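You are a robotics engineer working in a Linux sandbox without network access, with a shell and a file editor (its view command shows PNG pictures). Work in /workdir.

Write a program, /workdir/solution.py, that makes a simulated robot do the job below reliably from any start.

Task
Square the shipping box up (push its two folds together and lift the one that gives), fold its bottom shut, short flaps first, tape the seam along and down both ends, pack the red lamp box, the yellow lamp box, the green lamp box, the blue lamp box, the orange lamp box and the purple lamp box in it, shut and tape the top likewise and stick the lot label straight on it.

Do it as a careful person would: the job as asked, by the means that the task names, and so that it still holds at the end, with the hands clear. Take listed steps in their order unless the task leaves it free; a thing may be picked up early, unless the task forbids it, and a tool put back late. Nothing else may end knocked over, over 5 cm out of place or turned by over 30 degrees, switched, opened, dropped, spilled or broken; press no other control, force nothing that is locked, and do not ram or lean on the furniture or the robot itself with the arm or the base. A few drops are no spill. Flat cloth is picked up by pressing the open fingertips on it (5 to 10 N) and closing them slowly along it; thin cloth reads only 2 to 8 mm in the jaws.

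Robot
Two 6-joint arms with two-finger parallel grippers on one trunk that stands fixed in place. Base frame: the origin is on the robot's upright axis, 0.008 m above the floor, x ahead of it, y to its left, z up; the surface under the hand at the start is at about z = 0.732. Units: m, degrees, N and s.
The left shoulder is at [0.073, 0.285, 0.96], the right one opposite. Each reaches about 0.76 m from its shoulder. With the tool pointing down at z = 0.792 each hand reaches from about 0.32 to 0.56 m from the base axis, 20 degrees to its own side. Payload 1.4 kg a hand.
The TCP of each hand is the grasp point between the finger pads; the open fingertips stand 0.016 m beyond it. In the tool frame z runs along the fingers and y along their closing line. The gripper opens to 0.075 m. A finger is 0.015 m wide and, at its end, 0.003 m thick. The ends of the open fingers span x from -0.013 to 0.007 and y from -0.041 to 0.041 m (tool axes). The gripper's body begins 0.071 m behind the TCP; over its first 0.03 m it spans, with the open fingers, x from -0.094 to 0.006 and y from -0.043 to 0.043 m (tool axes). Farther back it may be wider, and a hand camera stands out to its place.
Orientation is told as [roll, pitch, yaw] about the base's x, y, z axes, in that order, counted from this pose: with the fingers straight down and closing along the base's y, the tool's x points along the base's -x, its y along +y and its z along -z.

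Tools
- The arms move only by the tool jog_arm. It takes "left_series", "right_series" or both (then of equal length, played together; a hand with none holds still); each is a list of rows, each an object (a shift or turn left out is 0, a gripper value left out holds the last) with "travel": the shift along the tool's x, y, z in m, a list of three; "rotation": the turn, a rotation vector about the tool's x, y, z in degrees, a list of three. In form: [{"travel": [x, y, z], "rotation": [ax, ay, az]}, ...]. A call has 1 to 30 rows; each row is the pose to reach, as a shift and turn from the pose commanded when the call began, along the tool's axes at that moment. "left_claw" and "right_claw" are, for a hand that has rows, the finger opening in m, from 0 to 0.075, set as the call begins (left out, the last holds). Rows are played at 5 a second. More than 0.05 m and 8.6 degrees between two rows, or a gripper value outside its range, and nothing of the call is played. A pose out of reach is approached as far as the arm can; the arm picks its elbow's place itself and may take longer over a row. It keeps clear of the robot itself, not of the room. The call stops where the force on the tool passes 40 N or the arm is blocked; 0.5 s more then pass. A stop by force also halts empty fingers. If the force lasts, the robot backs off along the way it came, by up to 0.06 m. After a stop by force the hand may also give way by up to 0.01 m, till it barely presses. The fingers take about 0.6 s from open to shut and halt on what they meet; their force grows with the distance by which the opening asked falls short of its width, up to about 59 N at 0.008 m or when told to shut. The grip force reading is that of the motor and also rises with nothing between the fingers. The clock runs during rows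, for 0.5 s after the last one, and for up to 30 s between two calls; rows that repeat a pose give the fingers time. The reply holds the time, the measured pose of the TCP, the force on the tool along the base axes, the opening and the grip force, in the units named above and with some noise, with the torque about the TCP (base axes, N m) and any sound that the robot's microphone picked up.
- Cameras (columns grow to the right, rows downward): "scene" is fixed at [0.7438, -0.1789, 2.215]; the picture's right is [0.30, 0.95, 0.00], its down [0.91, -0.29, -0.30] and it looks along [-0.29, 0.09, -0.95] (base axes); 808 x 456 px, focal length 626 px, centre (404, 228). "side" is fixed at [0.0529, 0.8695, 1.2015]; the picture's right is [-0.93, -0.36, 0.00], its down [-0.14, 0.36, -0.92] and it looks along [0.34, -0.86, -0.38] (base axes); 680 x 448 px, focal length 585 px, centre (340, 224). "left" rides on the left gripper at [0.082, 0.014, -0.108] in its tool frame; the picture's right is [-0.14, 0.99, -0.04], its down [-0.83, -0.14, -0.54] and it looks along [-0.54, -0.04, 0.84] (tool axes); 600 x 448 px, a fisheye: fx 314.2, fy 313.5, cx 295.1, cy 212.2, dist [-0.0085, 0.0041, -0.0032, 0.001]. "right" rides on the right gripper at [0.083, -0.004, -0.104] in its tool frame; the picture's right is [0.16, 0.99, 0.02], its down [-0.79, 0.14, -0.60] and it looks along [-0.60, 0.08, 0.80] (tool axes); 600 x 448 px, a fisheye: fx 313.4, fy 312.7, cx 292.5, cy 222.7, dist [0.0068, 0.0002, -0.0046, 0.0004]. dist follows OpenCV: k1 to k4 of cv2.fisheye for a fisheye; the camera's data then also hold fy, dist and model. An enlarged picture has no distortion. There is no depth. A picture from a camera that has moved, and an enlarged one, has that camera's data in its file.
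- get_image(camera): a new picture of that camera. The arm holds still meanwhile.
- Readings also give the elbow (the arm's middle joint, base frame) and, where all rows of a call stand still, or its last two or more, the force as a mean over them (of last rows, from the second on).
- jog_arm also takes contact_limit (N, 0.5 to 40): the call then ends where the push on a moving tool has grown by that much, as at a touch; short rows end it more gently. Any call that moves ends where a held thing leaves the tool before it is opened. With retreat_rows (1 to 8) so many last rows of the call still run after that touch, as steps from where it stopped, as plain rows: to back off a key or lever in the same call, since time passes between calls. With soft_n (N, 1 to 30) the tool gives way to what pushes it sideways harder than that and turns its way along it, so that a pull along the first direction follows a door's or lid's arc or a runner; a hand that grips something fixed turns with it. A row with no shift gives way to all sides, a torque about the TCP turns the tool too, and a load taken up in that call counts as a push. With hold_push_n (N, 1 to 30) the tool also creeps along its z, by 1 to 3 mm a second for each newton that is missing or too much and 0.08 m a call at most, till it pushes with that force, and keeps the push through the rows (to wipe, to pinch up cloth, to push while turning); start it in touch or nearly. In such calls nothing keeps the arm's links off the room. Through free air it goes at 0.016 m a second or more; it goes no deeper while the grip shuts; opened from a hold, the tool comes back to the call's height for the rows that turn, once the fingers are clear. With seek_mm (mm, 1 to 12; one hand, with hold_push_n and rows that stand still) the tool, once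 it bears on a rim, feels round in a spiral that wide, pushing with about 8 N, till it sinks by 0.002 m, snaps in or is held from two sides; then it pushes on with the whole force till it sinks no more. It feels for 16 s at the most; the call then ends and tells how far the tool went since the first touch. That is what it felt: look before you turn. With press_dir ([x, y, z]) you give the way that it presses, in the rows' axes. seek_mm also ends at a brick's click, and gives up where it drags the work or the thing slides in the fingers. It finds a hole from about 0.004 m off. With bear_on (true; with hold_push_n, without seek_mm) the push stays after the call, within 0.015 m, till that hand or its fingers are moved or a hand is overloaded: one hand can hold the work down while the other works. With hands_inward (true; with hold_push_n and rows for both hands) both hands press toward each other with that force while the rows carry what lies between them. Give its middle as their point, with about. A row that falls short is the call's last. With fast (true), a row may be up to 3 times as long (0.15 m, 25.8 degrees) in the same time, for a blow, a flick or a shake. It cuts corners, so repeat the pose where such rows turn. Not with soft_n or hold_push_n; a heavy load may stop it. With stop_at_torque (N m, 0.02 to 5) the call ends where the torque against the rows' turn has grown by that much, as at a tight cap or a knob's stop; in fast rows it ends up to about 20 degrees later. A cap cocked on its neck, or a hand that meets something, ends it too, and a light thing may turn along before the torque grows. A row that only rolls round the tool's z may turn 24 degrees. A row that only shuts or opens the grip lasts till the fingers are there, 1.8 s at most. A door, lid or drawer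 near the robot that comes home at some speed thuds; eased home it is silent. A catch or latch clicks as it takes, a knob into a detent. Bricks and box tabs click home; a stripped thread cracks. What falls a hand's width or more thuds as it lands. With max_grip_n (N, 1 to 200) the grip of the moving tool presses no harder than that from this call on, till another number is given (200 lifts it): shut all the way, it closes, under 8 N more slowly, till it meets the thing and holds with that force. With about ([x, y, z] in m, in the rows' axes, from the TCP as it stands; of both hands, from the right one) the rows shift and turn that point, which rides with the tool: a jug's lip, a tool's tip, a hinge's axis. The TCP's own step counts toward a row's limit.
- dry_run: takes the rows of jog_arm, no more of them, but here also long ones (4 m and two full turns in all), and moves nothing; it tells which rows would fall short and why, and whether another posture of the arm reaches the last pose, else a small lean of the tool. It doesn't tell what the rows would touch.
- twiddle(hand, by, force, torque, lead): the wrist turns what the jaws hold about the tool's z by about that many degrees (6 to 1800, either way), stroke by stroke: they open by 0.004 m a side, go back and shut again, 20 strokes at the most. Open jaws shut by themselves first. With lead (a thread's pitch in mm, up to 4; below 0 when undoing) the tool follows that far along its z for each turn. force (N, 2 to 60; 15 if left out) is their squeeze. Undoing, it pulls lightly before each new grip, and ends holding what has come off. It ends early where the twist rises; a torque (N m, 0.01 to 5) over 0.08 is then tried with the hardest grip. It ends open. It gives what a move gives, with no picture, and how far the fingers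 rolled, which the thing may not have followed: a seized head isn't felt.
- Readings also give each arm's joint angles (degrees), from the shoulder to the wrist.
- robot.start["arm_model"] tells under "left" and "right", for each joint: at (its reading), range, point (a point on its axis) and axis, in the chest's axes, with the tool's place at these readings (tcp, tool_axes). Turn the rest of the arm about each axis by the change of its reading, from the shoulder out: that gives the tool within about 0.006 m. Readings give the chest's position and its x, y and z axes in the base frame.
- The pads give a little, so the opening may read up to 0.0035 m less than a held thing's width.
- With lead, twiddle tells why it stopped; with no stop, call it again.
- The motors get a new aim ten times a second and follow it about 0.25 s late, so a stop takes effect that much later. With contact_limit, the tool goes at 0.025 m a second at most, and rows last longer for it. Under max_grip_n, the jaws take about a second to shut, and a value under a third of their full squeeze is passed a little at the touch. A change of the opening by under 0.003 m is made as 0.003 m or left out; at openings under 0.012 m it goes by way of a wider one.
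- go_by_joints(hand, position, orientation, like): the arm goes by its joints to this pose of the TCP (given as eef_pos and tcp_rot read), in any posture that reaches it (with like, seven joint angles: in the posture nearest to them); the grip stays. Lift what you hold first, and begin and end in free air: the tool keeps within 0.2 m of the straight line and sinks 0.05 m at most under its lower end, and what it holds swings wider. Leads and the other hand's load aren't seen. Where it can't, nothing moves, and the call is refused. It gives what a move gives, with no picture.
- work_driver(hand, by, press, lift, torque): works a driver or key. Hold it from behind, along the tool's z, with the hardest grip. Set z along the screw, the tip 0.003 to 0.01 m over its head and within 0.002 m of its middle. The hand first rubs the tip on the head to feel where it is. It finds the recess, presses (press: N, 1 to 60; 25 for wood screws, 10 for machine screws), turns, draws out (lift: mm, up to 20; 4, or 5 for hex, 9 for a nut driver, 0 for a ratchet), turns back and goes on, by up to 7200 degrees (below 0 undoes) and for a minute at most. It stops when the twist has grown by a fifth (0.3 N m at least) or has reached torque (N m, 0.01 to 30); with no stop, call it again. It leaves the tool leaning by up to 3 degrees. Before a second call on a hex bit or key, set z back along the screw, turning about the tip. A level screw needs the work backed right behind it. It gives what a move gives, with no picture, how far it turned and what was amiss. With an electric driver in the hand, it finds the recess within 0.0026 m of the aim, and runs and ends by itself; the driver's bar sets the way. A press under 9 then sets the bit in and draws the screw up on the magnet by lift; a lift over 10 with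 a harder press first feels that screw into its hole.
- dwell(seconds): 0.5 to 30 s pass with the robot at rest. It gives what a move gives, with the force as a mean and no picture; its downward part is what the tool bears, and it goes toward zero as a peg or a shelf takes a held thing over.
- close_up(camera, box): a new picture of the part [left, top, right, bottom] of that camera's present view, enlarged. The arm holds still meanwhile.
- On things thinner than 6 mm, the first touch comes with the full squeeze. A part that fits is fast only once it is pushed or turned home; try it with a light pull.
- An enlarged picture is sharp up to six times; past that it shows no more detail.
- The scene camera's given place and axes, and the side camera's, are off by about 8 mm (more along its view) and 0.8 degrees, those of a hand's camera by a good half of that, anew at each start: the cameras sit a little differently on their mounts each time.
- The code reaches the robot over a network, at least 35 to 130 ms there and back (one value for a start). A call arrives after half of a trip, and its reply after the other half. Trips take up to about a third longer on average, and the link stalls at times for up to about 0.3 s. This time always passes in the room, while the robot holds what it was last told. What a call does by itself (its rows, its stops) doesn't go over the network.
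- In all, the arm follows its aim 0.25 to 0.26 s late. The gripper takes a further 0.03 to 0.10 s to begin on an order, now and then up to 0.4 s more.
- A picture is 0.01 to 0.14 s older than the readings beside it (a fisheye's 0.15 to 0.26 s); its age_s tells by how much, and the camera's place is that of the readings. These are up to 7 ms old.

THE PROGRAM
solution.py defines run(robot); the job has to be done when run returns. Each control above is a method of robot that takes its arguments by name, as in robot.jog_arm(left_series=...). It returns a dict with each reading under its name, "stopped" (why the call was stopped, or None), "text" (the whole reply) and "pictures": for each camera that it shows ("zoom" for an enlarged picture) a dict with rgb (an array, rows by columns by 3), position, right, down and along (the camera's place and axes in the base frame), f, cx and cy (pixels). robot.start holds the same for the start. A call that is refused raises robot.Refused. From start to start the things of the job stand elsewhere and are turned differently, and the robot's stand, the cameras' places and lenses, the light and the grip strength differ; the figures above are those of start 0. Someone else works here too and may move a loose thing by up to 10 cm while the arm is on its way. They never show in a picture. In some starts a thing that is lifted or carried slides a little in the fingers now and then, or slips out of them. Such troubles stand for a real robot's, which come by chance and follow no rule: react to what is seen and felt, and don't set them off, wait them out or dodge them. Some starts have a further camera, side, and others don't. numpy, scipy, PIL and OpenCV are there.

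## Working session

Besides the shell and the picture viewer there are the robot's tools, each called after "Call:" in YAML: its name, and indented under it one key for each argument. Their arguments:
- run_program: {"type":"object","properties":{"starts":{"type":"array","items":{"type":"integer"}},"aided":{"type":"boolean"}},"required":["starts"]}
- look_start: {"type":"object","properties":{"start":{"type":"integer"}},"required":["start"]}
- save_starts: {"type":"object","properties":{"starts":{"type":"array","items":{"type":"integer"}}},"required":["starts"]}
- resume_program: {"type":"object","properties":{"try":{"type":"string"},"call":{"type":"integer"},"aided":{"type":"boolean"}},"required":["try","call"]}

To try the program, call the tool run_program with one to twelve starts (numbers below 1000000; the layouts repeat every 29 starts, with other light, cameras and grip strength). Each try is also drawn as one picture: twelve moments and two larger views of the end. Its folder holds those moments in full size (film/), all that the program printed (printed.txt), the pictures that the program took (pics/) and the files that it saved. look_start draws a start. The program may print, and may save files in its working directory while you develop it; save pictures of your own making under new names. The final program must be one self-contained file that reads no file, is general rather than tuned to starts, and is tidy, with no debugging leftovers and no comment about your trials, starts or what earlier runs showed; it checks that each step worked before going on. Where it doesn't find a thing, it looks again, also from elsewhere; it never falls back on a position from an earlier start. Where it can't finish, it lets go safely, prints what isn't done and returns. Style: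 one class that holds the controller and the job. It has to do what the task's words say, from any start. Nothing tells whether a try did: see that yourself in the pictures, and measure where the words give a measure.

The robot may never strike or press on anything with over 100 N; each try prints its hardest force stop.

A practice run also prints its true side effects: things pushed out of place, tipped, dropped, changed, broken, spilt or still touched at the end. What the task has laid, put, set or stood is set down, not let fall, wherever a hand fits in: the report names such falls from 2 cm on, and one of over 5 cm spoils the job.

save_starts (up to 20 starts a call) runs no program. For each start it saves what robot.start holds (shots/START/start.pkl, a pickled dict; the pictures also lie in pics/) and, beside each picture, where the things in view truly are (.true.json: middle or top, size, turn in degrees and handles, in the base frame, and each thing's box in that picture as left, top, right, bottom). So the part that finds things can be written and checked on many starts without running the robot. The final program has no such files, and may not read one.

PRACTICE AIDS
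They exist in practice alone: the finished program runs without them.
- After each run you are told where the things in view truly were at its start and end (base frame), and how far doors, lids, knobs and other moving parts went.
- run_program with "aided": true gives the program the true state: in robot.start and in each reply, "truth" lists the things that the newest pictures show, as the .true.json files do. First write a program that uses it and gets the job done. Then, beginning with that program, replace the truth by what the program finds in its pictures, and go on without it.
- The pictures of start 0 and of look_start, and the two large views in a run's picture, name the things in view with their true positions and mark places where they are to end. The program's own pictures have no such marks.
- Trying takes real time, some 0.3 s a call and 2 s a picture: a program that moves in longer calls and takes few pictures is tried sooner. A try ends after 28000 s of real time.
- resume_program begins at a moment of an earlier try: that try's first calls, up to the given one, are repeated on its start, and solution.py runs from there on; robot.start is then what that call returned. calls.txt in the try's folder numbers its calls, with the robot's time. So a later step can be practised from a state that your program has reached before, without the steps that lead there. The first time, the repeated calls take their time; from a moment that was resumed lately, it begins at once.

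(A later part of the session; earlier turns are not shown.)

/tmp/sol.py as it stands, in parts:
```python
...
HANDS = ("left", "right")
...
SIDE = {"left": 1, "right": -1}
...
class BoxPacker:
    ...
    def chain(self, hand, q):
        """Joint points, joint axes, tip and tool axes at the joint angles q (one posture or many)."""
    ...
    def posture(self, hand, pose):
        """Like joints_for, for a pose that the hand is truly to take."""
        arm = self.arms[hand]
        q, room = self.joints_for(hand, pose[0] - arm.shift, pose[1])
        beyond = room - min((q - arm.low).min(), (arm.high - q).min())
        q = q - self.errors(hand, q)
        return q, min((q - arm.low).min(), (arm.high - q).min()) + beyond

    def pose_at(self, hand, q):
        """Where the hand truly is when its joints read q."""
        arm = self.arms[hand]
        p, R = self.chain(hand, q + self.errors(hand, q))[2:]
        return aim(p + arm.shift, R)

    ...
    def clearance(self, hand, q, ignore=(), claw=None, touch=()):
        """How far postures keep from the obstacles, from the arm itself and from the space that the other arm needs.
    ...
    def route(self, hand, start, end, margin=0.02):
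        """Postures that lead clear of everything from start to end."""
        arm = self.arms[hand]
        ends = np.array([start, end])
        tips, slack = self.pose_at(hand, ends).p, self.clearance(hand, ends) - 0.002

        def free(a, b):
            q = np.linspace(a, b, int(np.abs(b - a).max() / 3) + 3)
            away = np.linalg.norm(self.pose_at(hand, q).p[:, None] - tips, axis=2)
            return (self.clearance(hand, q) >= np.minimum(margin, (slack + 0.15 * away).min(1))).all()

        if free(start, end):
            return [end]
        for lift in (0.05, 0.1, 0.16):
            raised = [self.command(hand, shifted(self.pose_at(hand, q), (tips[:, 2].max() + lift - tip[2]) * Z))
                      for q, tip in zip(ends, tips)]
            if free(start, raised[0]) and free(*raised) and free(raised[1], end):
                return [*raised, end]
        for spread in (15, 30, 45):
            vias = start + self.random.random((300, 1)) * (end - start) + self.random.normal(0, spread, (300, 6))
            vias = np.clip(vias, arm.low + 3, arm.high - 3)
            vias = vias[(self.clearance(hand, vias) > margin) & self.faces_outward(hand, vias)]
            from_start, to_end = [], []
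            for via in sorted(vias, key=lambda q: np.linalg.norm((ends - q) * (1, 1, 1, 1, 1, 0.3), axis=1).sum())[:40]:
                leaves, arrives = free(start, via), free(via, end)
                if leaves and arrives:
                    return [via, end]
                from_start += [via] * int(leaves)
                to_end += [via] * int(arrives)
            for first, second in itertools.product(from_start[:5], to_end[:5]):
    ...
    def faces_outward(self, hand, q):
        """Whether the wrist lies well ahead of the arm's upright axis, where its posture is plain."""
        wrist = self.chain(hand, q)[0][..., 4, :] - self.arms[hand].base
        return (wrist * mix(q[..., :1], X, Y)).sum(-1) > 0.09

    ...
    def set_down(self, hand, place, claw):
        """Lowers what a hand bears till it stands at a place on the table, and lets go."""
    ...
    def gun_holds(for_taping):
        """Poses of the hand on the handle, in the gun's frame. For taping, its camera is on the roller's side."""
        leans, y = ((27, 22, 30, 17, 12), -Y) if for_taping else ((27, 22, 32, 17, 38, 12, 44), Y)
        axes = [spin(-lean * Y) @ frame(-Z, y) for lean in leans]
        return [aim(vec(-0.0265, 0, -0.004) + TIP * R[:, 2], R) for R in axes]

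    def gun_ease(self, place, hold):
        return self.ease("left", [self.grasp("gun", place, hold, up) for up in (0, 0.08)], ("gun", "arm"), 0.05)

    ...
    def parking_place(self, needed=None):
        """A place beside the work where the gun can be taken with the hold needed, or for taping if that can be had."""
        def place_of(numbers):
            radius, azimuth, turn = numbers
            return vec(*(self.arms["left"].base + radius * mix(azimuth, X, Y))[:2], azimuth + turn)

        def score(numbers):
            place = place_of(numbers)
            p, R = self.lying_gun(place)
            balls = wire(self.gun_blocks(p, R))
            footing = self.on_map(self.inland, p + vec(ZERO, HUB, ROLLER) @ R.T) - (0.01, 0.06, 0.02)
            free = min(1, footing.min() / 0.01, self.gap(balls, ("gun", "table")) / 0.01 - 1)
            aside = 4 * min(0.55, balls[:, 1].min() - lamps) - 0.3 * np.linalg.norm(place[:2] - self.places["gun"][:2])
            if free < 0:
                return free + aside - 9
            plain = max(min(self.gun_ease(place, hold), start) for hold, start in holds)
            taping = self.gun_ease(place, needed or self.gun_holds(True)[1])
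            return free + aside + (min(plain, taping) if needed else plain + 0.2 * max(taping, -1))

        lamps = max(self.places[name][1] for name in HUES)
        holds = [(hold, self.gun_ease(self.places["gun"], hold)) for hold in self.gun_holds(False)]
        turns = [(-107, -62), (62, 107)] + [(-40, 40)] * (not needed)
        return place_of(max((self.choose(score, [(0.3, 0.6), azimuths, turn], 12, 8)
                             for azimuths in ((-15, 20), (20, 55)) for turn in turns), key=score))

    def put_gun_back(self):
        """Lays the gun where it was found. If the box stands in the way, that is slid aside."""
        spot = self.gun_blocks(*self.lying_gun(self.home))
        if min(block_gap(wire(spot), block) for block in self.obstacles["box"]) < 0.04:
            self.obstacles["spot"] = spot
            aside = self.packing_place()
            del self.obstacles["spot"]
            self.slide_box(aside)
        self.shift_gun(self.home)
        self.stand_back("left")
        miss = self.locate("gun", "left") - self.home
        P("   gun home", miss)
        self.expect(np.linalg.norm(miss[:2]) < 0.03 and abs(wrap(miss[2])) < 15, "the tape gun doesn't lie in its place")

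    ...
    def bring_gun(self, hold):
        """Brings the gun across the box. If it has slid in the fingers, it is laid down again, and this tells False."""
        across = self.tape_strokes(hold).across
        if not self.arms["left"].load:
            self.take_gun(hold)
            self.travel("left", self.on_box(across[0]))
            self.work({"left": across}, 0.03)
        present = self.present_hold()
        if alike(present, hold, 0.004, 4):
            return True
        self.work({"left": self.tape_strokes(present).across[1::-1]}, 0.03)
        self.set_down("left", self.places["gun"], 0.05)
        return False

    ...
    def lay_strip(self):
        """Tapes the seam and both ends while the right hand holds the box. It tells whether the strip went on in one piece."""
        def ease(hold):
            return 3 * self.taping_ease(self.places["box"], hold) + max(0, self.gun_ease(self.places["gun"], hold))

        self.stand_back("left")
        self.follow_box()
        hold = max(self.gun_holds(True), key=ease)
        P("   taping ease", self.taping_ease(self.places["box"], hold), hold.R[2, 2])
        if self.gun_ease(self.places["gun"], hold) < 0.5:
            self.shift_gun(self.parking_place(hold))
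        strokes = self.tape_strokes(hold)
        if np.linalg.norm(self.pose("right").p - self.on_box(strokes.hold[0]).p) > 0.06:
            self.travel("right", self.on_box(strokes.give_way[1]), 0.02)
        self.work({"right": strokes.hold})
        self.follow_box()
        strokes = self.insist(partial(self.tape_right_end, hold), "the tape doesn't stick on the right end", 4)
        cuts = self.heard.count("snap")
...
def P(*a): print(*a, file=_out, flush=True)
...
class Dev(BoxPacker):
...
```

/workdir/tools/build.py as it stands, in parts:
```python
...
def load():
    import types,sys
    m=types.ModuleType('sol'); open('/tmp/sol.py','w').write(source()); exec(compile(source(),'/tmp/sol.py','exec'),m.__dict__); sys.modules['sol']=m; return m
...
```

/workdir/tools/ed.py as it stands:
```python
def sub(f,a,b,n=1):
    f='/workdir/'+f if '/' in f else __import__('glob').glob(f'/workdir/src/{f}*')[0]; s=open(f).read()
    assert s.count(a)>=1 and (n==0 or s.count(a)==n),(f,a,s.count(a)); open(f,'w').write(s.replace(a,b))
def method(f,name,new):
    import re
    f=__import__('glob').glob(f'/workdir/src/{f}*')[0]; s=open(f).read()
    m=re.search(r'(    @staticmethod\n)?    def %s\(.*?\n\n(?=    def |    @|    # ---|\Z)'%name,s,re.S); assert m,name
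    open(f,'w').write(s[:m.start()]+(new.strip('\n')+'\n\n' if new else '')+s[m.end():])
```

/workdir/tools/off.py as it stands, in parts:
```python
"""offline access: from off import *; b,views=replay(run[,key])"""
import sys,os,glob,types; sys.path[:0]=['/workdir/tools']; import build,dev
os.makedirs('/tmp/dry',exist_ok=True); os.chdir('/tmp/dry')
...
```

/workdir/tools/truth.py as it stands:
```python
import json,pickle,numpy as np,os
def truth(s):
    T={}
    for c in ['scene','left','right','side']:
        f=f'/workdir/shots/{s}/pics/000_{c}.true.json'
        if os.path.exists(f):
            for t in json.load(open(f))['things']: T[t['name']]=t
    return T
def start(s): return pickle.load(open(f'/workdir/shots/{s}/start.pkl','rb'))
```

```bash
cd /workdir; cat tools/ed.py; cat src/55_square.py src/60_flaps.py
```

```text
def sub(f,a,b,n=1):
    f='/workdir/'+f if '/' in f else __import__('glob').glob(f'/workdir/src/{f}*')[0]; s=open(f).read()
    assert s.count(a)>=1 and (n==0 or s.count(a)==n),(f,a,s.count(a)); open(f,'w').write(s.replace(a,b))
def method(f,name,new):
    import re
    f=__import__('glob').glob(f'/workdir/src/{f}*')[0]; s=open(f).read()
    m=re.search(r'(    @staticmethod\n)?    def %s\(.*?\n\n(?=    def |    @|    # ---|\Z)'%name,s,re.S); assert m,name
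    open(f,'w').write(s[:m.start()]+(new.strip('\n')+'\n\n' if new else '')+s[m.end():])
    # ------------------------------------------------------------------ squaring the carton up

    def fold_aims(self, place, points, tilts=(28, 15), squeeze=0, down=0, across=0):
        """Aims with the shut fingertips on the two folds, which lie at these points (along u, up)."""
        u, a = mix(place[2], X, Y), mix(place[2], Y, -X)
        tips = [vec(*place[:2], self.table) + along * u + across * a + up * Z for along, up in points]
        push = squeeze * unit(tips[1] - tips[0])
        return {hand: self.leaned(hand, aim(tip, spin(-SIDE[hand] * tilt * a) @ frame(-Z, -u), force), u, range(8, 45, 7))
                for hand, tip, tilt, force in zip(HANDS, tips, tilts, (push - down * Z, -push))}

    def opening_aims(self, place, rise, tip):
        """The right wall has risen off the table by rise degrees, and the front wall by tip.

        While the folds are sharp, the tips aim under them, so that any slipping takes them deeper.
        """
        hinge = vec(LENGTH / 2 + 0.002, np.interp(rise, (42, 75), (-0.012, 0.002)))
        points = [hinge + 0.222 * mix(tip, -X, Y)[:2], hinge + 0.15 * mix(rise, X, Y)[:2]]
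        tilts = np.interp(tip, (0, 15, 55), (28, 34, 45)), np.interp(rise, (28, 56, 90), (15, 30, 46))
        return self.fold_aims(place, points, tilts, np.interp(rise, (32, 56, 75), (8, 4.5, 3)))

    def lift_aim(self, crease, yaw, pitch, skew, depth=0.047):
        """A pinch on a long flap that points down toward its crease by pitch degrees."""
        u, inward = mix(yaw, X, Y), mix(pitch, mix(yaw, Y, -X), -Z)
        return aim(crease - (FLAP - depth) * inward, frame(mix(skew, inward, u), np.cross(u, inward)))

    def upper_crease(self, place):
        corner = place[3] if len(place) > 3 else 90
        return (vec(*place[:2], self.table + 1.5 * BOARD) + WIDTH * mix(corner, mix(place[2], X, Y), Z)
                - HEIGHT / 2 * mix(place[2], Y, -X))

    def lift_ease(self, place, pitch, skew):
        aims = [self.lift_aim(self.upper_crease(place), place[2], pitch, skew, depth) for depth in (0.047, -0.02)]
        return self.ease("left", aims, ("carton", "arm"), 0.05) - (pitch + abs(skew)) / 200

    @staticmethod
    def sliding_way(start, end):
        """Places on the flat carton's way, which first leads off from the things at its right."""
        return [start[:3], *np.linspace(start[:3] - 0.015 * mix(start[2], X, Y), end, 4)]

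    def squaring_ease(self, place):
        """How well the carton can be brought to a place and opened there."""
        gaps = [self.gap(wire(self.lying_carton(*step)[6:]), ("carton", "table"))
                for step in self.sliding_way(self.places["carton"], place)]
        free = min(1, gaps[-1] / 0.025, self.on_map(self.inland, place) / 0.02 - 3) + 100 * min(0, min(gaps) - min(gaps[0], 0.015))
        if free < 0:
            return free - 9
        steps = [self.fold_aims(place, FOLDS + vec((-0.011, 0), (0.011, 0)), down=5)]
        steps += [self.opening_aims(place, *angles) for angles in ((30, 0), (56, 34), (90, 53), (90, 0))]
        lift = max(self.lift_ease(place, pitch, skew) for pitch, skew in ((8, 14), (20, 20)))
        return free + self.ease_of_both(steps, ["carton"]) + lift - 2 * np.linalg.norm((place - SQUARING) * (1, 1, 0.003))

    def reach_folds(self, plan):
        """Sets the fingertips down beside the flat carton, after a last look.

        plan gives their hold: their tilts and their place across. This returns that hold, or None where they can't get down.
        """
        outside = FOLDS + vec((-0.011, 0.003), (0.011, 0.003))
        for _ in range(4):
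            before, hold = self.places["carton"], plan()
            for hand, goal in self.fold_aims(before, outside + (0, 0.1), **hold).items():
                self.travel(hand, goal, 0)
            place = self.locate("carton", "left")
            above, beside = (self.fold_aims(place, outside + (0, up), **hold) for up in (0.1, 0))
            if (all(np.linalg.norm(self.pose(hand).p - above[hand].p) < 0.015 for hand in HANDS) and not self.things_moved()
                    and self.ease_of_both([beside], ["carton"]) > 0):
                self.move_both([above, beside], 0.012)
                return hold
        return None

    def slide_carton(self, end):
        """Takes the flat carton between the fingertips and slides it to a place."""
        def hold_of(numbers):
            return {"tilts": numbers[:2], "across": numbers[2]}

        def score(numbers):
            steps = [self.fold_aims(place, FOLDS + vec((-0.011, 0), (0.011, 0)), **hold_of(numbers))
                     for place in self.sliding_way(self.places["carton"], end)]
            footing = min(self.on_map(self.inland, aims["left"].p) for aims in steps)
            return (self.ease_of_both(steps, ["carton"]) + min(1, footing / 0.02)
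                    - np.abs(numbers - (15, 3, -0.02)) @ (0.005, 0.005, 1))

        hold = self.reach_folds(lambda: hold_of(self.choose(score, [(-10, 22), (-25, 10), (-0.115, 0.04)], 8, 6)))
        if hold is None:
            return
        way = self.sliding_way(self.places["carton"], end)
        beside = [self.fold_aims(way[0], FOLDS + vec((-out, 0), (out, 0.003)), down=2, **hold) for out in (0.011, -0.001)]
        self.move_both(beside, 0.005)
        self.move_both([self.fold_aims(place, FOLDS + vec((0, 0), (0, 0.003)), squeeze=4, down=1.5, **hold) for place in way])
        self.move_both([self.fold_aims(end, FOLDS + vec((-0.011, up), (0.011, up)), **hold) for up in (0.004, 0.1)])
        self.note("carton", vec(*end, *self.places["carton"][3:]))

    def folds_held(self, place):
        """Whether the carton is still between the fingertips: if one slips off, the left one runs on."""
        return (self.pose("left").p[:2] - place[:2]) @ mix(place[2], X, Y)[:2] < FOLDS[0, 0] + 0.008

    def touch_right_fold(self, place, height):
        """Sets the right fingertips against the fold's edge at a height that is measured up from the table."""
        def aims(out, up, squeeze=0):
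            return self.fold_aims(place, FOLDS + vec((0, 0), (out, up)), squeeze=squeeze, down=3)

        self.move_both([aims(0.01, 0.003), aims(0.01, -0.009)], 0.005)
        tip = self.pose("right")
        wanted = min(tip.p[2] - self.table, 0.003) + height - np.abs(tip.R[2]) @ (0.0065, 0.006, 0)
        up = wanted + 0.001
        for _ in range(4):
            self.move_both([aims(0.008, up), aims(-0.001, up), aims(0, up, 5)], 0.004)
            miss = self.table + wanted - self.pose("right").p[2]
            P("fold", round(miss, 4))
            if abs(miss) < 0.0013 or not self.folds_held(place):
                break
            up += 0.8 * miss
        return self.folds_held(place)

    def crack_open(self, place, gape):
        """Lifts the right fold a little and pushes the folds together. It tells whether the carton gave."""
        def apart():
            return np.linalg.norm(self.pose("left").p - self.pose("right").p)

        self.move_both([self.fold_aims(place, FOLDS + vec((-0.011, 0), (0.011, 0.003)), down=3)], 0.005)
        for _ in range(3):
            if gape > 15:
                self.move_both([self.opening_aims(place, gape, 0)], 0.005)
            elif not self.touch_right_fold(place, next(self.fold_heights)):
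                break
            if gape > 24:
                return True
            lying, flat = {hand: arm.goal for hand, arm in self.arms.items()}, apart()
            raised = [FOLDS[0], FOLDS[0] + flat * mix(12, X, Y)[:2]]
            self.move_both([{hand: goal._replace(force=1.6 * goal.force) for hand, goal in lying.items()}])
            for squeeze in range(8, 27, 3):
                self.move_both([self.fold_aims(place, raised, squeeze=squeeze, down=3 + squeeze / 8)] * 2, 0.008, 3)
                if apart() < flat - 0.002 - 0.0007 * squeeze:
                    P(squeeze, round(flat - apart(), 4))
                    return apart() > flat - 0.003 * squeeze
            self.move_both([self.fold_aims(place, raised, squeeze=5, down=3), lying], 0.008, 3)
        return False

    def squaring_place(self):
        """Where the carton can best be opened. Lamp boxes that leave no good place are first set aside."""
        for spare in (3, 2, 1, 0):
            best = self.choose(self.squaring_ease, [(0.39, 0.53), (-0.08, 0.28), (-115, -60)], 12, 14)
            P("   squaring place", best, self.squaring_ease(best))
            if self.squaring_ease(best) > 2.62 or not spare:
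                return best
            self.set_aside(min(HUES, key=lambda name: np.linalg.norm(self.places[name][:2] - SQUARING[:2])))

    def square_up(self):
        """Opens the carton so far past square that it springs back to square. It tells whether it did."""
        best, gape = self.squaring_place(), self.places["carton"][3:].sum()
        if gape < 30 and self.squaring_ease(best) > self.squaring_ease(self.places["carton"][:3]) + 0.06:
            self.slide_carton(best)
        if self.reach_folds(dict) is None or self.squaring_ease(self.places["carton"][:3]) < 1:
            return False
        place, gape = self.places["carton"][:3], self.places["carton"][3:].sum()
        gave = self.crack_open(place, gape)
        if gave:
            self.move_both([self.opening_aims(place, max(rise, gape), tip)
                            for rise, tip in ((30, 0), (32, 15), (42, 27), (56, 34), (75, 40), (90, 45), (90, 53))])
            self.call("dwell", seconds=8)
            self.move_both([self.opening_aims(place, 90, tip) for tip in (45, 30, 20, 10, 0)])
            self.note("carton", vec(*place, 90))
        u = mix(place[2], X, Y)
        self.move_both([{hand: shifted(self.arms[hand].goal, by)
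                         for hand, by in zip(HANDS, (0.03 * Z - 0.025 * u, 0.02 * Z + 0.04 * gave * u))}])
        for hand in HANDS:
            self.stand_back(hand)
        opened = self.locate("carton", "left", vec(*place, 90), 0.16)
        P(place, opened)
        self.short("squared")
        self.note("carton", opened[:3] if opened[3] < 9 else opened)
        return opened[3] > 82

    def stand_up(self):
        """Takes the lying carton by a bottom flap and stands it on its top flaps."""
        place, target = self.places["carton"], self.work_place()
        pitch, skew = self.choose(lambda angles: self.lift_ease(place, *angles), [(5, 25), (12, 22)])
        crease, yaw = self.upper_crease(place), place[2]
        pinch = self.lift_aim(crease, yaw, pitch, skew)
        self.travel("left", shifted(pinch, -0.075 * mix(yaw, Y, -X)), 0.05)
        self.move({"left": [pinch]})
        self.grip("left", 0)
        a = mix(target[2], Y, -X)
        edge = vec(*target[:2], self.table + 0.011) - 0.06 * a
        arc = [self.lift_aim(edge + 0.241 * mix(angle + 39.5, -a, Z), target[2], 66, skew) for angle in (63, 72, 82, 92)]
        self.move({"left": [self.lift_aim(crease + 0.11 * Z, yaw, 50, skew), shifted(arc[0], 0.02 * Z)]}, 0.012)
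        self.peek("carried")
        self.move({"left": arc[:1]}, 0.004)
        self.peek("set")
        self.grip("left", 0.035)
        self.move({"left": arc[1:]}, 0.008)
        self.move({"left": [shifted(arc[-1], 0.07 * Z - 0.01 * a)]})
        del self.obstacles["carton"]
        self.note("box", target)
        self.stand_back("left")
        P(target)
        self.locate("box", "left")

    # ------------------------------------------------------------------ shutting the flaps

    def on_box(self, goal, place=None):
        """An aim that is given from the middle of the box's rim, in the base frame."""
        place = self.places["box"] if place is None else place
        R = spin(place[2] * Z)
        return Aim(vec(*place[:2], self.table + self.rim) + R @ goal.p, *(R @ part for part in goal[1:]))

    def work(self, ways, step=0.01, turn=6, claws=None):
        """Like move, for aims on the box."""
        self.move({hand: [self.on_box(goal) for goal in way] for hand, way in ways.items()}, step, turn, claws)

    def fold(self, ways, flaps, highest=0.008, step=0.01):
        """Like work, to fold the flaps to these angles. It tells whether the first hand got down and the box stayed."""
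        hand, before = next(iter(ways)), self.places["box"]
        self.work(ways, step, 4)
        self.flaps = flaps
        self.follow_box()
        miss, moved = self.pose(hand).p - self.arms[hand].goal.p, (self.places["box"] - before)[:2]
        P("   miss", hand, (1000 * miss @ spin(self.places["box"][2] * Z)).round())
        self.short(str(flaps))
        return -0.014 < miss[2] < highest and np.linalg.norm(moved) < highest + 0.014

    @staticmethod
    def slant(flap, slope, skew):
        """Tool axes with the side of the shut fingers sloping down over a flap, and skewed along its crease."""
        under = -mix(slope, Z, flap.outward)
        R = frame(mix(FINGER_TAPER, mix(skew, mix(slope, flap.outward, -Z), flap.along), under), under)
        return R if R[:, 0] @ flap.along < 0 else R @ spin(180 * Z)

    def on_edge(self, flap, angle, force, up=0):
        """A sloping finger that presses straight down on a flap's edge folds it without pushing the box away."""
        edge = flap.crease + FLAP * mix(angle, Z, -flap.outward) + up * Z
        tip = edge + 0.027 * mix(flap.slope, flap.outward, -Z) + 0.003 * mix(flap.slope, Z, flap.outward)
        return aim(tip, self.slant(flap, flap.slope, flap.skew), -force * mix(10 * (angle < 48), Z, flap.outward), edge)

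    def on_face(self, flap, angle, force, slope, skew, up=0):
        tip = flap.crease + 0.054 * mix(angle, Z, -flap.outward) + (BOARD + up) * Z
        return aim(tip, self.slant(flap, slope, skew), -force * Z)

    @staticmethod
    def bar(lean, force, along=0.02, up=0.002, swing=0):
        """The right fingertips on the back flap. As they lean over, the fingers lie across the front flap too."""
        R, point = spin(-swing * (Y + Z)) @ frame(mix(lean, -Z, Y), -X), vec(along, 0.022, up)
        return aim(point - 0.005 * R[:, 0], R, -force * Z, point)

    def flap_strokes(self):
        """The ways of the hands that shut the flaps."""
        def short(flap):
            steps = (0, 0, 0.04), (0, 0, 0.005), (4, 8), (14, 11.5), (29, 9), (44, 7), (60, 5.5)
            return ([self.on_edge(flap, *step) for step in steps]
                    + [self.on_face(flap, angle, 5, slope, 16) for angle, slope in ((78, 43), (92, 54), (over, 58))])

        def off_short(flap):
            return [self.on_face(flap, *step) for step in ((75, 2, 58, 16), (55, 0, 58, 25), (45, 0, 58, 30, 0.01), (45, 0, 50, 35, 0.06))]

        def wing(angle, tilt, force=0, at=0, off=ZERO):
            R = spin(6 * Z) @ spin(27 * X) @ frame(mix(tilt, -Z, -X), Y)
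            point = left.crease + 0.062 * mix(angle, Z, X) + vec(0, (28 - tilt) / 2500, 0.003) + off
            return aim(point + 0.008 * R[:, 0], R, -force * Z, vec(at, *point[1:]))

        right, left = Flap(vec(0.112, 0, -BOARD), X, Y, 25, 32), Flap(vec(-0.112, 0, -BOARD), -X, Y, 25, 32)
        back, front = Flap(vec(-0.068, 0.077, 0), Y, X, 20, 55), Flap(vec(-0.068, -0.077, 0), -Y, X, 25, 55)
        long = (0, 0, 0.04), (0, 0, 0.005), (5, 10), (15, 15), (30, 13), (47, 11)
        over = 108 if self.rim == ON_FLAPS else 100
        return SimpleNamespace(
            short={"left": short(right), "right": short(left)}, off_short={"left": off_short(right), "right": off_short(left)},
            both=[wing(55, 30, off=0.05 * Z), wing(55, 25, off=0.005 * Z), wing(60, 25, 2, -0.05), wing(80, 25, 3.5, -0.05),
                  wing(90, 28, 4.5, -0.035), wing(92, 34, 5.5, -0.015), wing(92, 39, 6.3, -0.008)],
            off_both=[wing(88, 41, off=vec(*off)) for off in (ZERO, (0.012, -0.012, 0.03), (0.08, -0.035, 0.1))],
            back=[self.on_edge(back, *step) for step in long],
            back_on=[self.on_edge(back, angle, 12) for angle in (50, 55, 62)],
            back_down=[self.on_edge(back, 72, 13), self.on_face(back, 85, 12, 30, 52), self.on_face(back, 92, 12, 45, 48)],
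            off_back=[self.on_face(back, 90, 0, 48, 48), self.on_face(back, 80, 0, 45, 50, 0.02), self.on_edge(back, 20, 0, 0.05)],
            hold=[self.bar(38, 0, 0.04, 0.1), self.bar(29, 0, up=0.04), self.bar(25, 0, up=0.004), self.bar(25, 11)],
            front=[self.on_edge(front, *step) for step in (*long, (65, 10))]
            + [self.on_face(front, 80, 9, 42, 52), self.on_face(front, 92, 9, 55, 48)],
            bar=[self.bar(lean, 11) for lean in (35, 50, 65, 80)],
            off_front=[self.on_face(front, angle, 0, 55, 48, up) for angle, up in ((90, 0), (80, 0.02), (80, 0.1))])

    def crease_short_flap(self, hand, strokes):
        """Folds the short flap that lies across from a hand in so far that it springs only part way back."""
        self.approach("box", lambda place: {hand: self.on_box(strokes.short[hand][0], place)})
        folded = self.fold({hand: strokes.short[hand]}, (0, 56, 0, 56 * (hand == "right")))
        self.work({hand: strokes.off_short[hand]}, 0.015)
        return folded

    def hold_short_flaps(self, strokes):
        """Lays the side of the right hand across both short flaps."""
        self.approach("box", lambda place: {"right": self.on_box(strokes.both[0], place)})
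        if self.fold({"right": strokes.both}, (0, 90, 0, 90)):
            return True
        self.work({"right": strokes.both[2::-1]})
        self.flaps = 0, 56, 0, 56
        return False

    def shut_flaps(self):
        """Folds the short flaps in and the long ones over them. The right hand stays on to hold these down."""
        strokes = self.flap_strokes()
        self.insist(partial(self.crease_short_flap, "left", strokes), "the right flap doesn't fold")
        self.stand_back("left")
        self.insist(partial(self.crease_short_flap, "right", strokes), "the left flap doesn't fold")
        self.insist(partial(self.hold_short_flaps, strokes), "the short flaps don't stay down")
        self.travel("left", self.on_box(strokes.back[0]), 0)
        self.expect(self.fold({"left": strokes.back}, (0, 90, 40, 90), 0.02), "the back flap doesn't fold")
        self.work({"left": strokes.back_on, "right": strokes.off_both}, 0.015)
        self.expect(self.fold({"left": strokes.back_down}, (0, 90, 90, 90), 0.02, 0.008), "the back flap doesn't go down")
        self.travel("right", self.on_box(strokes.hold[0]), 0.02)
        self.work({"right": strokes.hold}, 0.012)
        self.work({"left": strokes.off_back}, 0.015)
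        self.follow_box()
        self.travel("left", self.on_box(strokes.front[0]))
        self.expect(self.fold({"left": strokes.front}, (90, 90, 90, 90), 0.014), "the front flap doesn't fold")
        self.work({"right": strokes.bar}, 0.015)
        self.work({"left": strokes.off_front, "right": [self.bar(80, 17)] * 3}, 0.015)
```

```bash
cd /workdir; cat src/70_turn.py src/75_pack.py src/80_label.py
```

```text
    # ------------------------------------------------------------------ turning the box over and sliding it

    def end_aims(self, place, across, up, squeeze=0, out=0, down=0):
        """Aims with the shut fingertips against the two end walls, at a point across the box and up from the table."""
        u, a, toward = mix(place[2], X, Y), mix(place[2], Y, -X), mix((place[2] - 90) / 2, X, Y)
        point, ahead = vec(*place[:2], self.table + up) + across * a, mix(75, np.cross(Z, toward), -Z)
        return {hand: aim(point - side * (LENGTH / 2 + 0.007 + out) * u,
                          frame(mix(48, side * toward, ahead), -toward) @ spin(-25 * side * Z), side * squeeze * u - down * Z)
                for hand, side in SIDE.items()}

    def clasp_box(self, across, up, squeeze):
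        place = self.approach("box", lambda place: self.end_aims(place, across, up + 0.02, out=0.03))
        self.move_both([self.end_aims(place, across, up, out=out) for out in (0.012, 0)])
        self.move_both([self.end_aims(place, across, up, share * squeeze) for share in (0.3, 0.6, 1)])
        apart = np.linalg.norm(self.pose("left").p - self.pose("right").p)
        P("   apart", apart)
        self.expect(abs(apart - LENGTH - 0.012) < 0.015, "the hands get no hold of the box")
        return place

    def leave_box(self, place, across, up):
        self.move_both([self.end_aims(place, across, up, squeeze) for squeeze in (7, 4, 0)]
                       + [self.end_aims(place, across, up, out=0.015), self.end_aims(place, across, up + 0.02, out=0.035)])
        self.note("box", place)
        for hand in HANDS:
            self.stand_back(hand)
        self.locate("box", "left")

    def slide_box(self, end):
        way = np.linspace(self.clasp_box(0, 0.085, 7), end, 4)
        self.move_both([self.end_aims(place, 0, 0.085, 7, down=0.7) for place in way], 0.008, 3)
        self.leave_box(end, 0, 0.085)

    def turn_over(self):
        """Lifts the box below its middle, so that it swings over between the fingertips, and rolls it onto its bottom."""
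        across, up = 0.03, ON_FLAPS / 2
        place = self.clasp_box(-across, up, 12)
        self.move_both([self.end_aims(place, *point, 12) for point in ((-0.015, 0.12), (0, 0.14), (0, 0.165))], 0.006)
        self.peek("lifted")
        edge, radius = -WIDTH / 2 - BOARD, np.hypot(WIDTH / 2 + BOARD + across, up)
        arc = [vec(edge, 0) + radius * mix(angle, X, Y)[:2] for angle in (80, 70, 60, 50)]
        self.move_both([self.end_aims(place, arc[0][0], 0.165, 12)])
        self.peek("back")
        self.move_both([self.end_aims(place, *point, 12) for point in (*arc, (across, up))], 0.006)
        self.peek("set")
        self.rim, self.flaps = ON_BOTTOM, (0, 0, 0, 0)
        self.leave_box(place, across, up)

    # ------------------------------------------------------------------ packing

    @staticmethod
    def lamp_holds(height, leans):
        """Poses of the hand on the upper end of a lamp box, in its frame. Those for a long reach are less deep."""
        return [aim((0.078 - height / 2 - 0.012 * np.hypot(*R[:2, 2])) * Z + (TIP - 0.012 * (abs(lean) > 55)) * R[:, 2], R)
                for lean in leans for R in (spin(yaw * Z) @ spin(lean * Y) @ DOWN for yaw in range(0, 360, 90))]

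    def lamp_ease(self, name, place, hold, ignore=()):
        return self.ease("right", [self.grasp(name, place, hold, up) for up in (0, 0.08)], (name, *ignore), place[3] + 0.016)

    def best_lamp_hold(self, name, ignore=()):
        """An upright hold if one can be had; of equal ones, that which is nearest to the hand's pose."""
        def score(hold):
            turn = np.linalg.norm(unspin(self.grasp(name, place, hold).R @ self.pose("right").R.T))
            return self.lamp_ease(name, place, hold, ignore) + 0.45 * (hold.R[2, 2] < -0.99) - 0.3 * hold.R[2, 2] - turn / 2000

        place = self.places[name]
        leans = (45, -45, 55, -55) if place[5] else (0, 15, -15, 30, -30, 45, -45, -56, -66)
        return max(self.lamp_holds(place[4], leans), key=score)

    def take_lamp(self, name):
        side = self.places[name][3]
        return self.take(name, "right", partial(self.best_lamp_hold, name), side + 0.016, 12, side)

    def set_lamp_down(self, name, hold, rightward=0):
        """Stands the held lamp box where it can be taken upright: near its last place, or so far to the right of that."""
        def place_of(numbers):
            return vec(*numbers, *last[3:5], 0)

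        def score(numbers):
            place = place_of(numbers)
            free = min(1, self.on_map(self.inland, place) / 0.02 - 2.5, self.gap(wire([self.lamp_block(place)]), ["table"]) / 0.03)
            if free < 0.5:
                return free - 9
            upright = max(self.lamp_ease(name, place, other) for other in self.lamp_holds(place[4], [0]))
            return free + min(upright, self.lamp_ease(name, place, hold)) - np.linalg.norm((place - last)[:2] + (0, rightward))

        last = self.places[name]
        bounds = [(0.3, 0.56), (-0.55, -0.1 - rightward), (-180, 180)]
        self.set_down("right", place_of(self.choose(score, bounds, 7, 16)), last[3] + 0.016)

    def set_aside(self, name):
        self.set_lamp_down(name, self.take_lamp(name), 0.15)
        self.stand_back("right")

    def clear_way_to(self, name):
        """Sets aside the lamp boxes that keep the hand from this one."""
        place = self.locate(name, "right")
        if self.lamp_ease(name, place, self.best_lamp_hold(name)) < 0.4:
            goal = self.grasp(name, place, self.best_lamp_hold(name, HUES))
            hand = self.balls("right", self.posture("right", goal)[0], place[3] + 0.016)
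            for other in sorted(HUES.keys() & self.obstacles.keys() - {name}, key=lambda other: self.places[other][0]):
                if block_gap(hand, self.obstacles[other][0]) < 0.012:
                    self.set_aside(other)

    @staticmethod
    def way_in(slot, hold, height):
        """Aims that lower a lamp box into its slot. In the far row it leans, which leaves the fingers room."""
        along, across = slot
        far, camera = across > 0, 180 * (along < 0)
        steps = [(0.035, 0.21, 20), (0.03, 0.15, 13), (0.025, 0.1, 8), (0.035, 0.03, 8), (across, 0.004, 8)] if far else \
                [(across + 0.01, 0.21, 20), (across + 0.005, 0.15, 13), (across, 0.1, 4), (across, 0.03, 0), (across, 0.001, 0)]
        turn, floor = spin(90 * round((camera - heading(hold.R[:, 0])) / 90) * Z), BOARD * (1 + bool(along)) - ON_BOTTOM
        return [aim(vec(along, a, floor + up) + spin(lean * X) @ turn @ (hold.p + height / 2 * Z), spin(lean * X) @ turn @ hold.R)
                for a, up, lean in steps]

    def packing_place(self):
        """Where the right hand reaches all the slots, with room round the lamp boxes."""
        def score(numbers):
            place = vec(*numbers, 90)
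            way = [np.c_[walls[:, :3] @ spin(yaw * Z).T + (x, y, 0), walls[:, 3]]
                   for x, y, yaw, _ in np.linspace(self.places["box"], place, 7)[1:]]
            free = min(1, self.gap(way[-1], ("box", "table")) / 0.07, self.on_map(self.inland, place) / 0.02 - 4.5,
                       self.gap(np.vstack(way), ("box", "table", "spot")) / 0.003 - 4)
            room = min(self.room("right", self.on_box(goal, place)) for goal in aims)
            sliding = self.ease_of_both([self.end_aims(place, 0.015, 0.09, out=out) for out in (0, 0.035)], ["box"])
            return 2 * free + min(1, room / 8) + sliding - np.abs(place - self.places["box"]) @ (1, 1, 0.002, 0)

        hold, walls = self.lamp_holds(LAMP_HEIGHT, [0])[0], wire(self.standing_box(vec(0, 0, 0, 90))[::3])
        aims = [goal for slot in SLOTS for goal in self.way_in(slot, hold, LAMP_HEIGHT)[:3]]
        return vec(*self.choose(score, [(0.37, 0.5), (-0.14, 0.08), (-75, -42)], 10, 8), 90)

    def bring_box_to_lamps(self):
        """Slides the box to where it can be packed. Lamp boxes that stand too close to there are first set aside."""
        for spare in (3, 2, 1, 0):
            self.things_moved()
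            place = self.packing_place()
            gap, name = min((block_gap(wire(self.standing_box(place)), self.obstacles[name][0]), name) for name in HUES)
            if gap > 0.03 or not spare:
                break
            self.set_aside(name)
        self.slide_box(place)

    def lower_into_box(self, way):
        """Lowers the held lamp box along its way in. It tells whether it got past its neighbours."""
        self.follow_box()
        self.work({"right": way[:3]}, 0.02)
        self.work({"right": way[3:4]}, 0.012)
        free = self.pose("right").p[2] < self.arms["right"].goal.p[2] + 0.014
        self.work({"right": way[4:] if free else way[2::-1]}, 0.012)
        return free

    def pack(self, name, slot):
        """Stands a lamp box in its slot. One that can't be taken upright is first brought to where it can."""
        self.clear_way_to(name)
        for _ in range(3):
            hold = self.take_lamp(name)
            if hold.R[2, 2] < -0.99:
                break
            self.set_lamp_down(name, hold)
        self.expect(self.arms["right"].load, f"the right hand gets no upright hold of the {title(name)}")
        side, height = self.places[name][3:5]
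        way = self.way_in(slot, hold, height)
        self.travel("right", self.on_box(way[0]))
        self.insist(partial(self.lower_into_box, way), f"the {title(name)} doesn't go in")
        P("   miss", self.release("right", side + 0.01))
        self.work({"right": [shifted(way[-1], 0.03 * Z), way[2], shifted(way[1], 0.02 * Z)]}, 0.02)

    # ------------------------------------------------------------------ labelling

    @staticmethod
    def label_holds():
        """Pinches on the end of the label that juts from the feeder, in its frame."""
        return [aim(-0.032 * Y, frame(mix(skew, mix(pitch, Y, -Z), -X), side * mix(pitch, Z, Y)))
                for pitch in (24, 30, 36) for skew in (0, 10, -10, 20, 30, 45) for side in (1, -1)]

    @staticmethod
    def held_label(pose, hold):
        """The label as it sticks out of the fingers and droops."""
        R = pose.R @ hold.R.T @ spin((-7 - np.degrees(np.arcsin(abs(hold.R[1, 1])))) * X)
        return Block(pose.p - R @ hold.p, R, LABEL / 2)

    def label_way(self, place, hold, steps):
        """Aims of the pinch that lie back and up from where it holds the label at a place."""
        return [shifted(self.grasp("label", place, hold, up), back * mix(place[2], -Y, X)) for back, up in steps]

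    def label_place(self):
        """Where the label belongs: on the middle of a long flap, along the seam."""
        return vec(*self.on_box(aim(FLAP / 2 * Y, DOWN)).p[:2], self.places["box"][2] - 90, self.rim + 0.002)

    def seen_label_hold(self, hold):
        """The hold on the label as the scene camera shows it, if it does."""
        def slid(slide):
            return aim(hold.p + (*slide[:2], 0), spin(slide[2] * hold.R[:, 1]) @ hold.R)

        pose = self.pose("left")
        view = self.look("scene", self.patch(self.held_label(pose, hold).centre, 0.08, 0.08, 0.08).reshape(-1, 3))
        slide, met = self.fit([view], [self.paper(view, pose.p)], lambda slide: [corners(self.held_label(pose, slid(slide)))],
                              ZERO, (0.005, 0.003, 6), (32, 16, 8, 4))
        P("   label", slide, round(met, 2))
        return slid(slide) if met > 0.45 else None

    def take_label(self):
        """Peels the label off its feeder, and tells the hold on it."""
        def ease(hold):
            taking = self.ease("left", self.label_way(self.places["label"], hold, way_in + way_out), ["label"], 0.025, ("table", "feeder"))
            return min(taking, self.ease("left", self.label_way(self.label_place(), hold, [(0, 0.01), (0.05, 0.04)]), (), 0.012, ["box"]))

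        way_in, way_out = [(0.035, 0.008), (0, -0.002)], [(-0.002, 0.015), (-0.008, 0.04), (0, 0.06), (0.02, 0.11)]
        for _ in range(3):
            self.locate("label", "left")
            hold = max(self.label_holds(), key=ease)
            place = self.approach("label", lambda place: {"left": self.label_way(place, hold, way_in)[0]}, 0.025)
            self.move({"left": self.label_way(place, hold, way_in)}, 0.008)
            self.grip("left", 0)
            self.move({"left": self.label_way(place, hold, way_out)}, 0.007)
            hold = self.seen_label_hold(hold)
            if hold:
                return hold
            self.grip("left", 0.025)
        raise RuntimeError("the left hand gets no hold of the label")

    def dab(self, along, across):
        """The way of the right fingertips down onto a spot of the label."""
        point = self.on_box(aim(vec(along, FLAP / 2 + across, 0.002), DOWN)).p
        R = spin(heading(point - self.arms["right"].base) * Z) @ DOWN
        press = self.leaned("right", aim(point, R, -8 * Z), -R[:, 1], range(20, 55, 5))
        return [shifted(press, 0.015 * Z), shifted(press, ZERO), press]

    def stick_label(self):
        """Lays the label's free end on the box, holds that down while the pinch draws out, and presses it on all over."""
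        self.locate("box", "right")
        hold = self.take_label()
        balls = wire([self.held_label(aim(ZERO, np.eye(3)), hold)])
        self.arms["left"].load = SimpleNamespace(name="label", weight=0, centre=ZERO, point=ZERO, balls=balls, hold=hold)
        self.approach("box", lambda _: {"left": self.label_way(self.label_place(), hold, [(-0.011, 0.07)])[0]})
        hold, place = self.seen_label_hold(hold) or hold, self.label_place()
        self.move({"left": self.label_way(place, hold, ((-0.011, 0.06), (-0.011, 0.04), (-0.004, 0.022), (0, 0.008)))}, 0.005)
        self.arms["left"].load = None
        dabs = [self.dab(along, across) for along in np.linspace(0.035, -0.038, 6) for across in (-0.014, 0.014)]
        self.travel("right", shifted(dabs[0][0], 0.02 * Z), 0)
        self.move({"right": self.dab(0.028, 0)})
        self.grip("left", 0.012)
        self.move({"left": self.label_way(place, hold, ((0.02, 0.008), (0.06, 0.03)))}, 0.005)
        self.stand_back("left")
        self.move({"right": self.dab(0.028, 0)[::-1] + [goal for dab in dabs for goal in dab + dab[::-1]]}, 0.01)
        self.stand_back("right")
        seen = self.locate("label", "right", place, 0.04)
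        P("   label at", seen - place)
        self.expect(abs(wrap(seen[2] - self.locate("box", "right")[2] - 90, 180)) < 5, "the label doesn't lie straight")
```

```bash
cd /workdir; cat > /tmp/e1.py <<'E'
import sys; sys.path.insert(0,'/workdir/tools')
from ed import *
method('20','faces_outward','''
    def outreach(self, hand, q):
        """How far the wrist lies ahead of the arm's upright axis. Near that axis, a pose doesn't tell the posture."""
        points, axes = self.chain(hand, q)[:2]
        return ((points[..., 4, :] - self.arms[hand].base) * np.cross(axes[..., 1, :], Z)).sum(-1)
''')
sub('20','''        tips, slack = self.pose_at(hand, ends).p, self.clearance(hand, ends) - 0.002
''','''        tips, slack = self.pose_at(hand, ends).p, self.clearance(hand, ends) - 0.002
        ahead = min(0.08, 0.8 * self.outreach(hand, ends).min())
''')
sub('20','''            return (self.clearance(hand, q) >= np.minimum(margin, (slack + 0.15 * away).min(1))).all()
''','''            needed = np.minimum(margin, (slack + 0.15 * away).min(1))
            return self.outreach(hand, q).min() >= ahead and (self.clearance(hand, q) >= needed).all()
''')
sub('20','& self.faces_outward(hand, vias)]','& (self.outreach(hand, vias) > 0.09)]')
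sub('50','''        holds = [(hold, self.gun_ease(self.places["gun"], hold)) for hold in self.gun_holds(False)]
''','''        holds = [(hold, self.gun_ease(self.places["gun"], hold)) for hold in self.gun_holds(False)]
        if self.arms["left"].load:
            holds = [(needed, 1)]
''')
sub('50','''    def put_gun_back(self):''','''    def lay_gun_aside(self):
        """Lays the held gun where it was taken from, or elsewhere if the hold no longer allows that."""
        place, hold = self.places["gun"], self.arms["left"].load.hold
        self.set_down("left", place if self.gun_ease(place, hold) > 0.55 else self.parking_place(hold), 0.05)

    def put_gun_back(self):''')
sub('65','self.set_down("left", self.places["gun"], 0.05)','self.lay_gun_aside()',2)
sub('65','if self.gun_ease(self.places["gun"], hold) < 0.5:','P("   gun ease", self.gun_ease(self.places["gun"], hold))\n        if self.gun_ease(self.places["gun"], hold) < 0.6:')
E
./py /tmp/e1.py; grep -n faces_outward src/*; cat > /tmp/c40.py <<'E'
import sys; sys.path.insert(0,'/workdir/tools')
from off import *
import warnings; warnings.simplefilter('ignore')
run='123_start126'
S=pickle.load(open(f'/workdir/runs/{run}/log.pkl','rb'))['states']
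b=Dev(SimpleNamespace(start={}),pickle.loads(zlib.decompress(S[219])))
hold=b.arms['left'].load.hold
print(b.gun_ease(b.places['gun'],hold),b.gun_ease(b.places['gun'],b.arms['left'].load.first_hold))
t=time.time(); p=b.parking_place(hold); print(p,b.gun_ease(p,hold),time.time()-t)
fh=b.arms['left'].load.first_hold; b.arms['left'].load=None; print(b.gun_ease(p,fh))
for h in HANDS:
    q = np.array([(SIDE[h] * 30, lift, bend, nod, 90, 0) for lift, bend, nod in ((-25, 110, 75), (-40, 112, 72), (-55, 108, 78))], float); print(b.outreach(h,q))
E
./py /tmp/c40.py
```

```text
src/38_calib.py:14:        good = (self.clearance(hand, q) > 0.035) & self.faces_outward(hand, q)
-0.9612511272864797 0.7572548701320366
[  0.3388   0.4152 -40.1251] 0.45799543265352605 2.6115243434906006
0.023064109893463136
[0.1726 0.1083 0.0191]
[0.1725 0.1083 0.0191]
```

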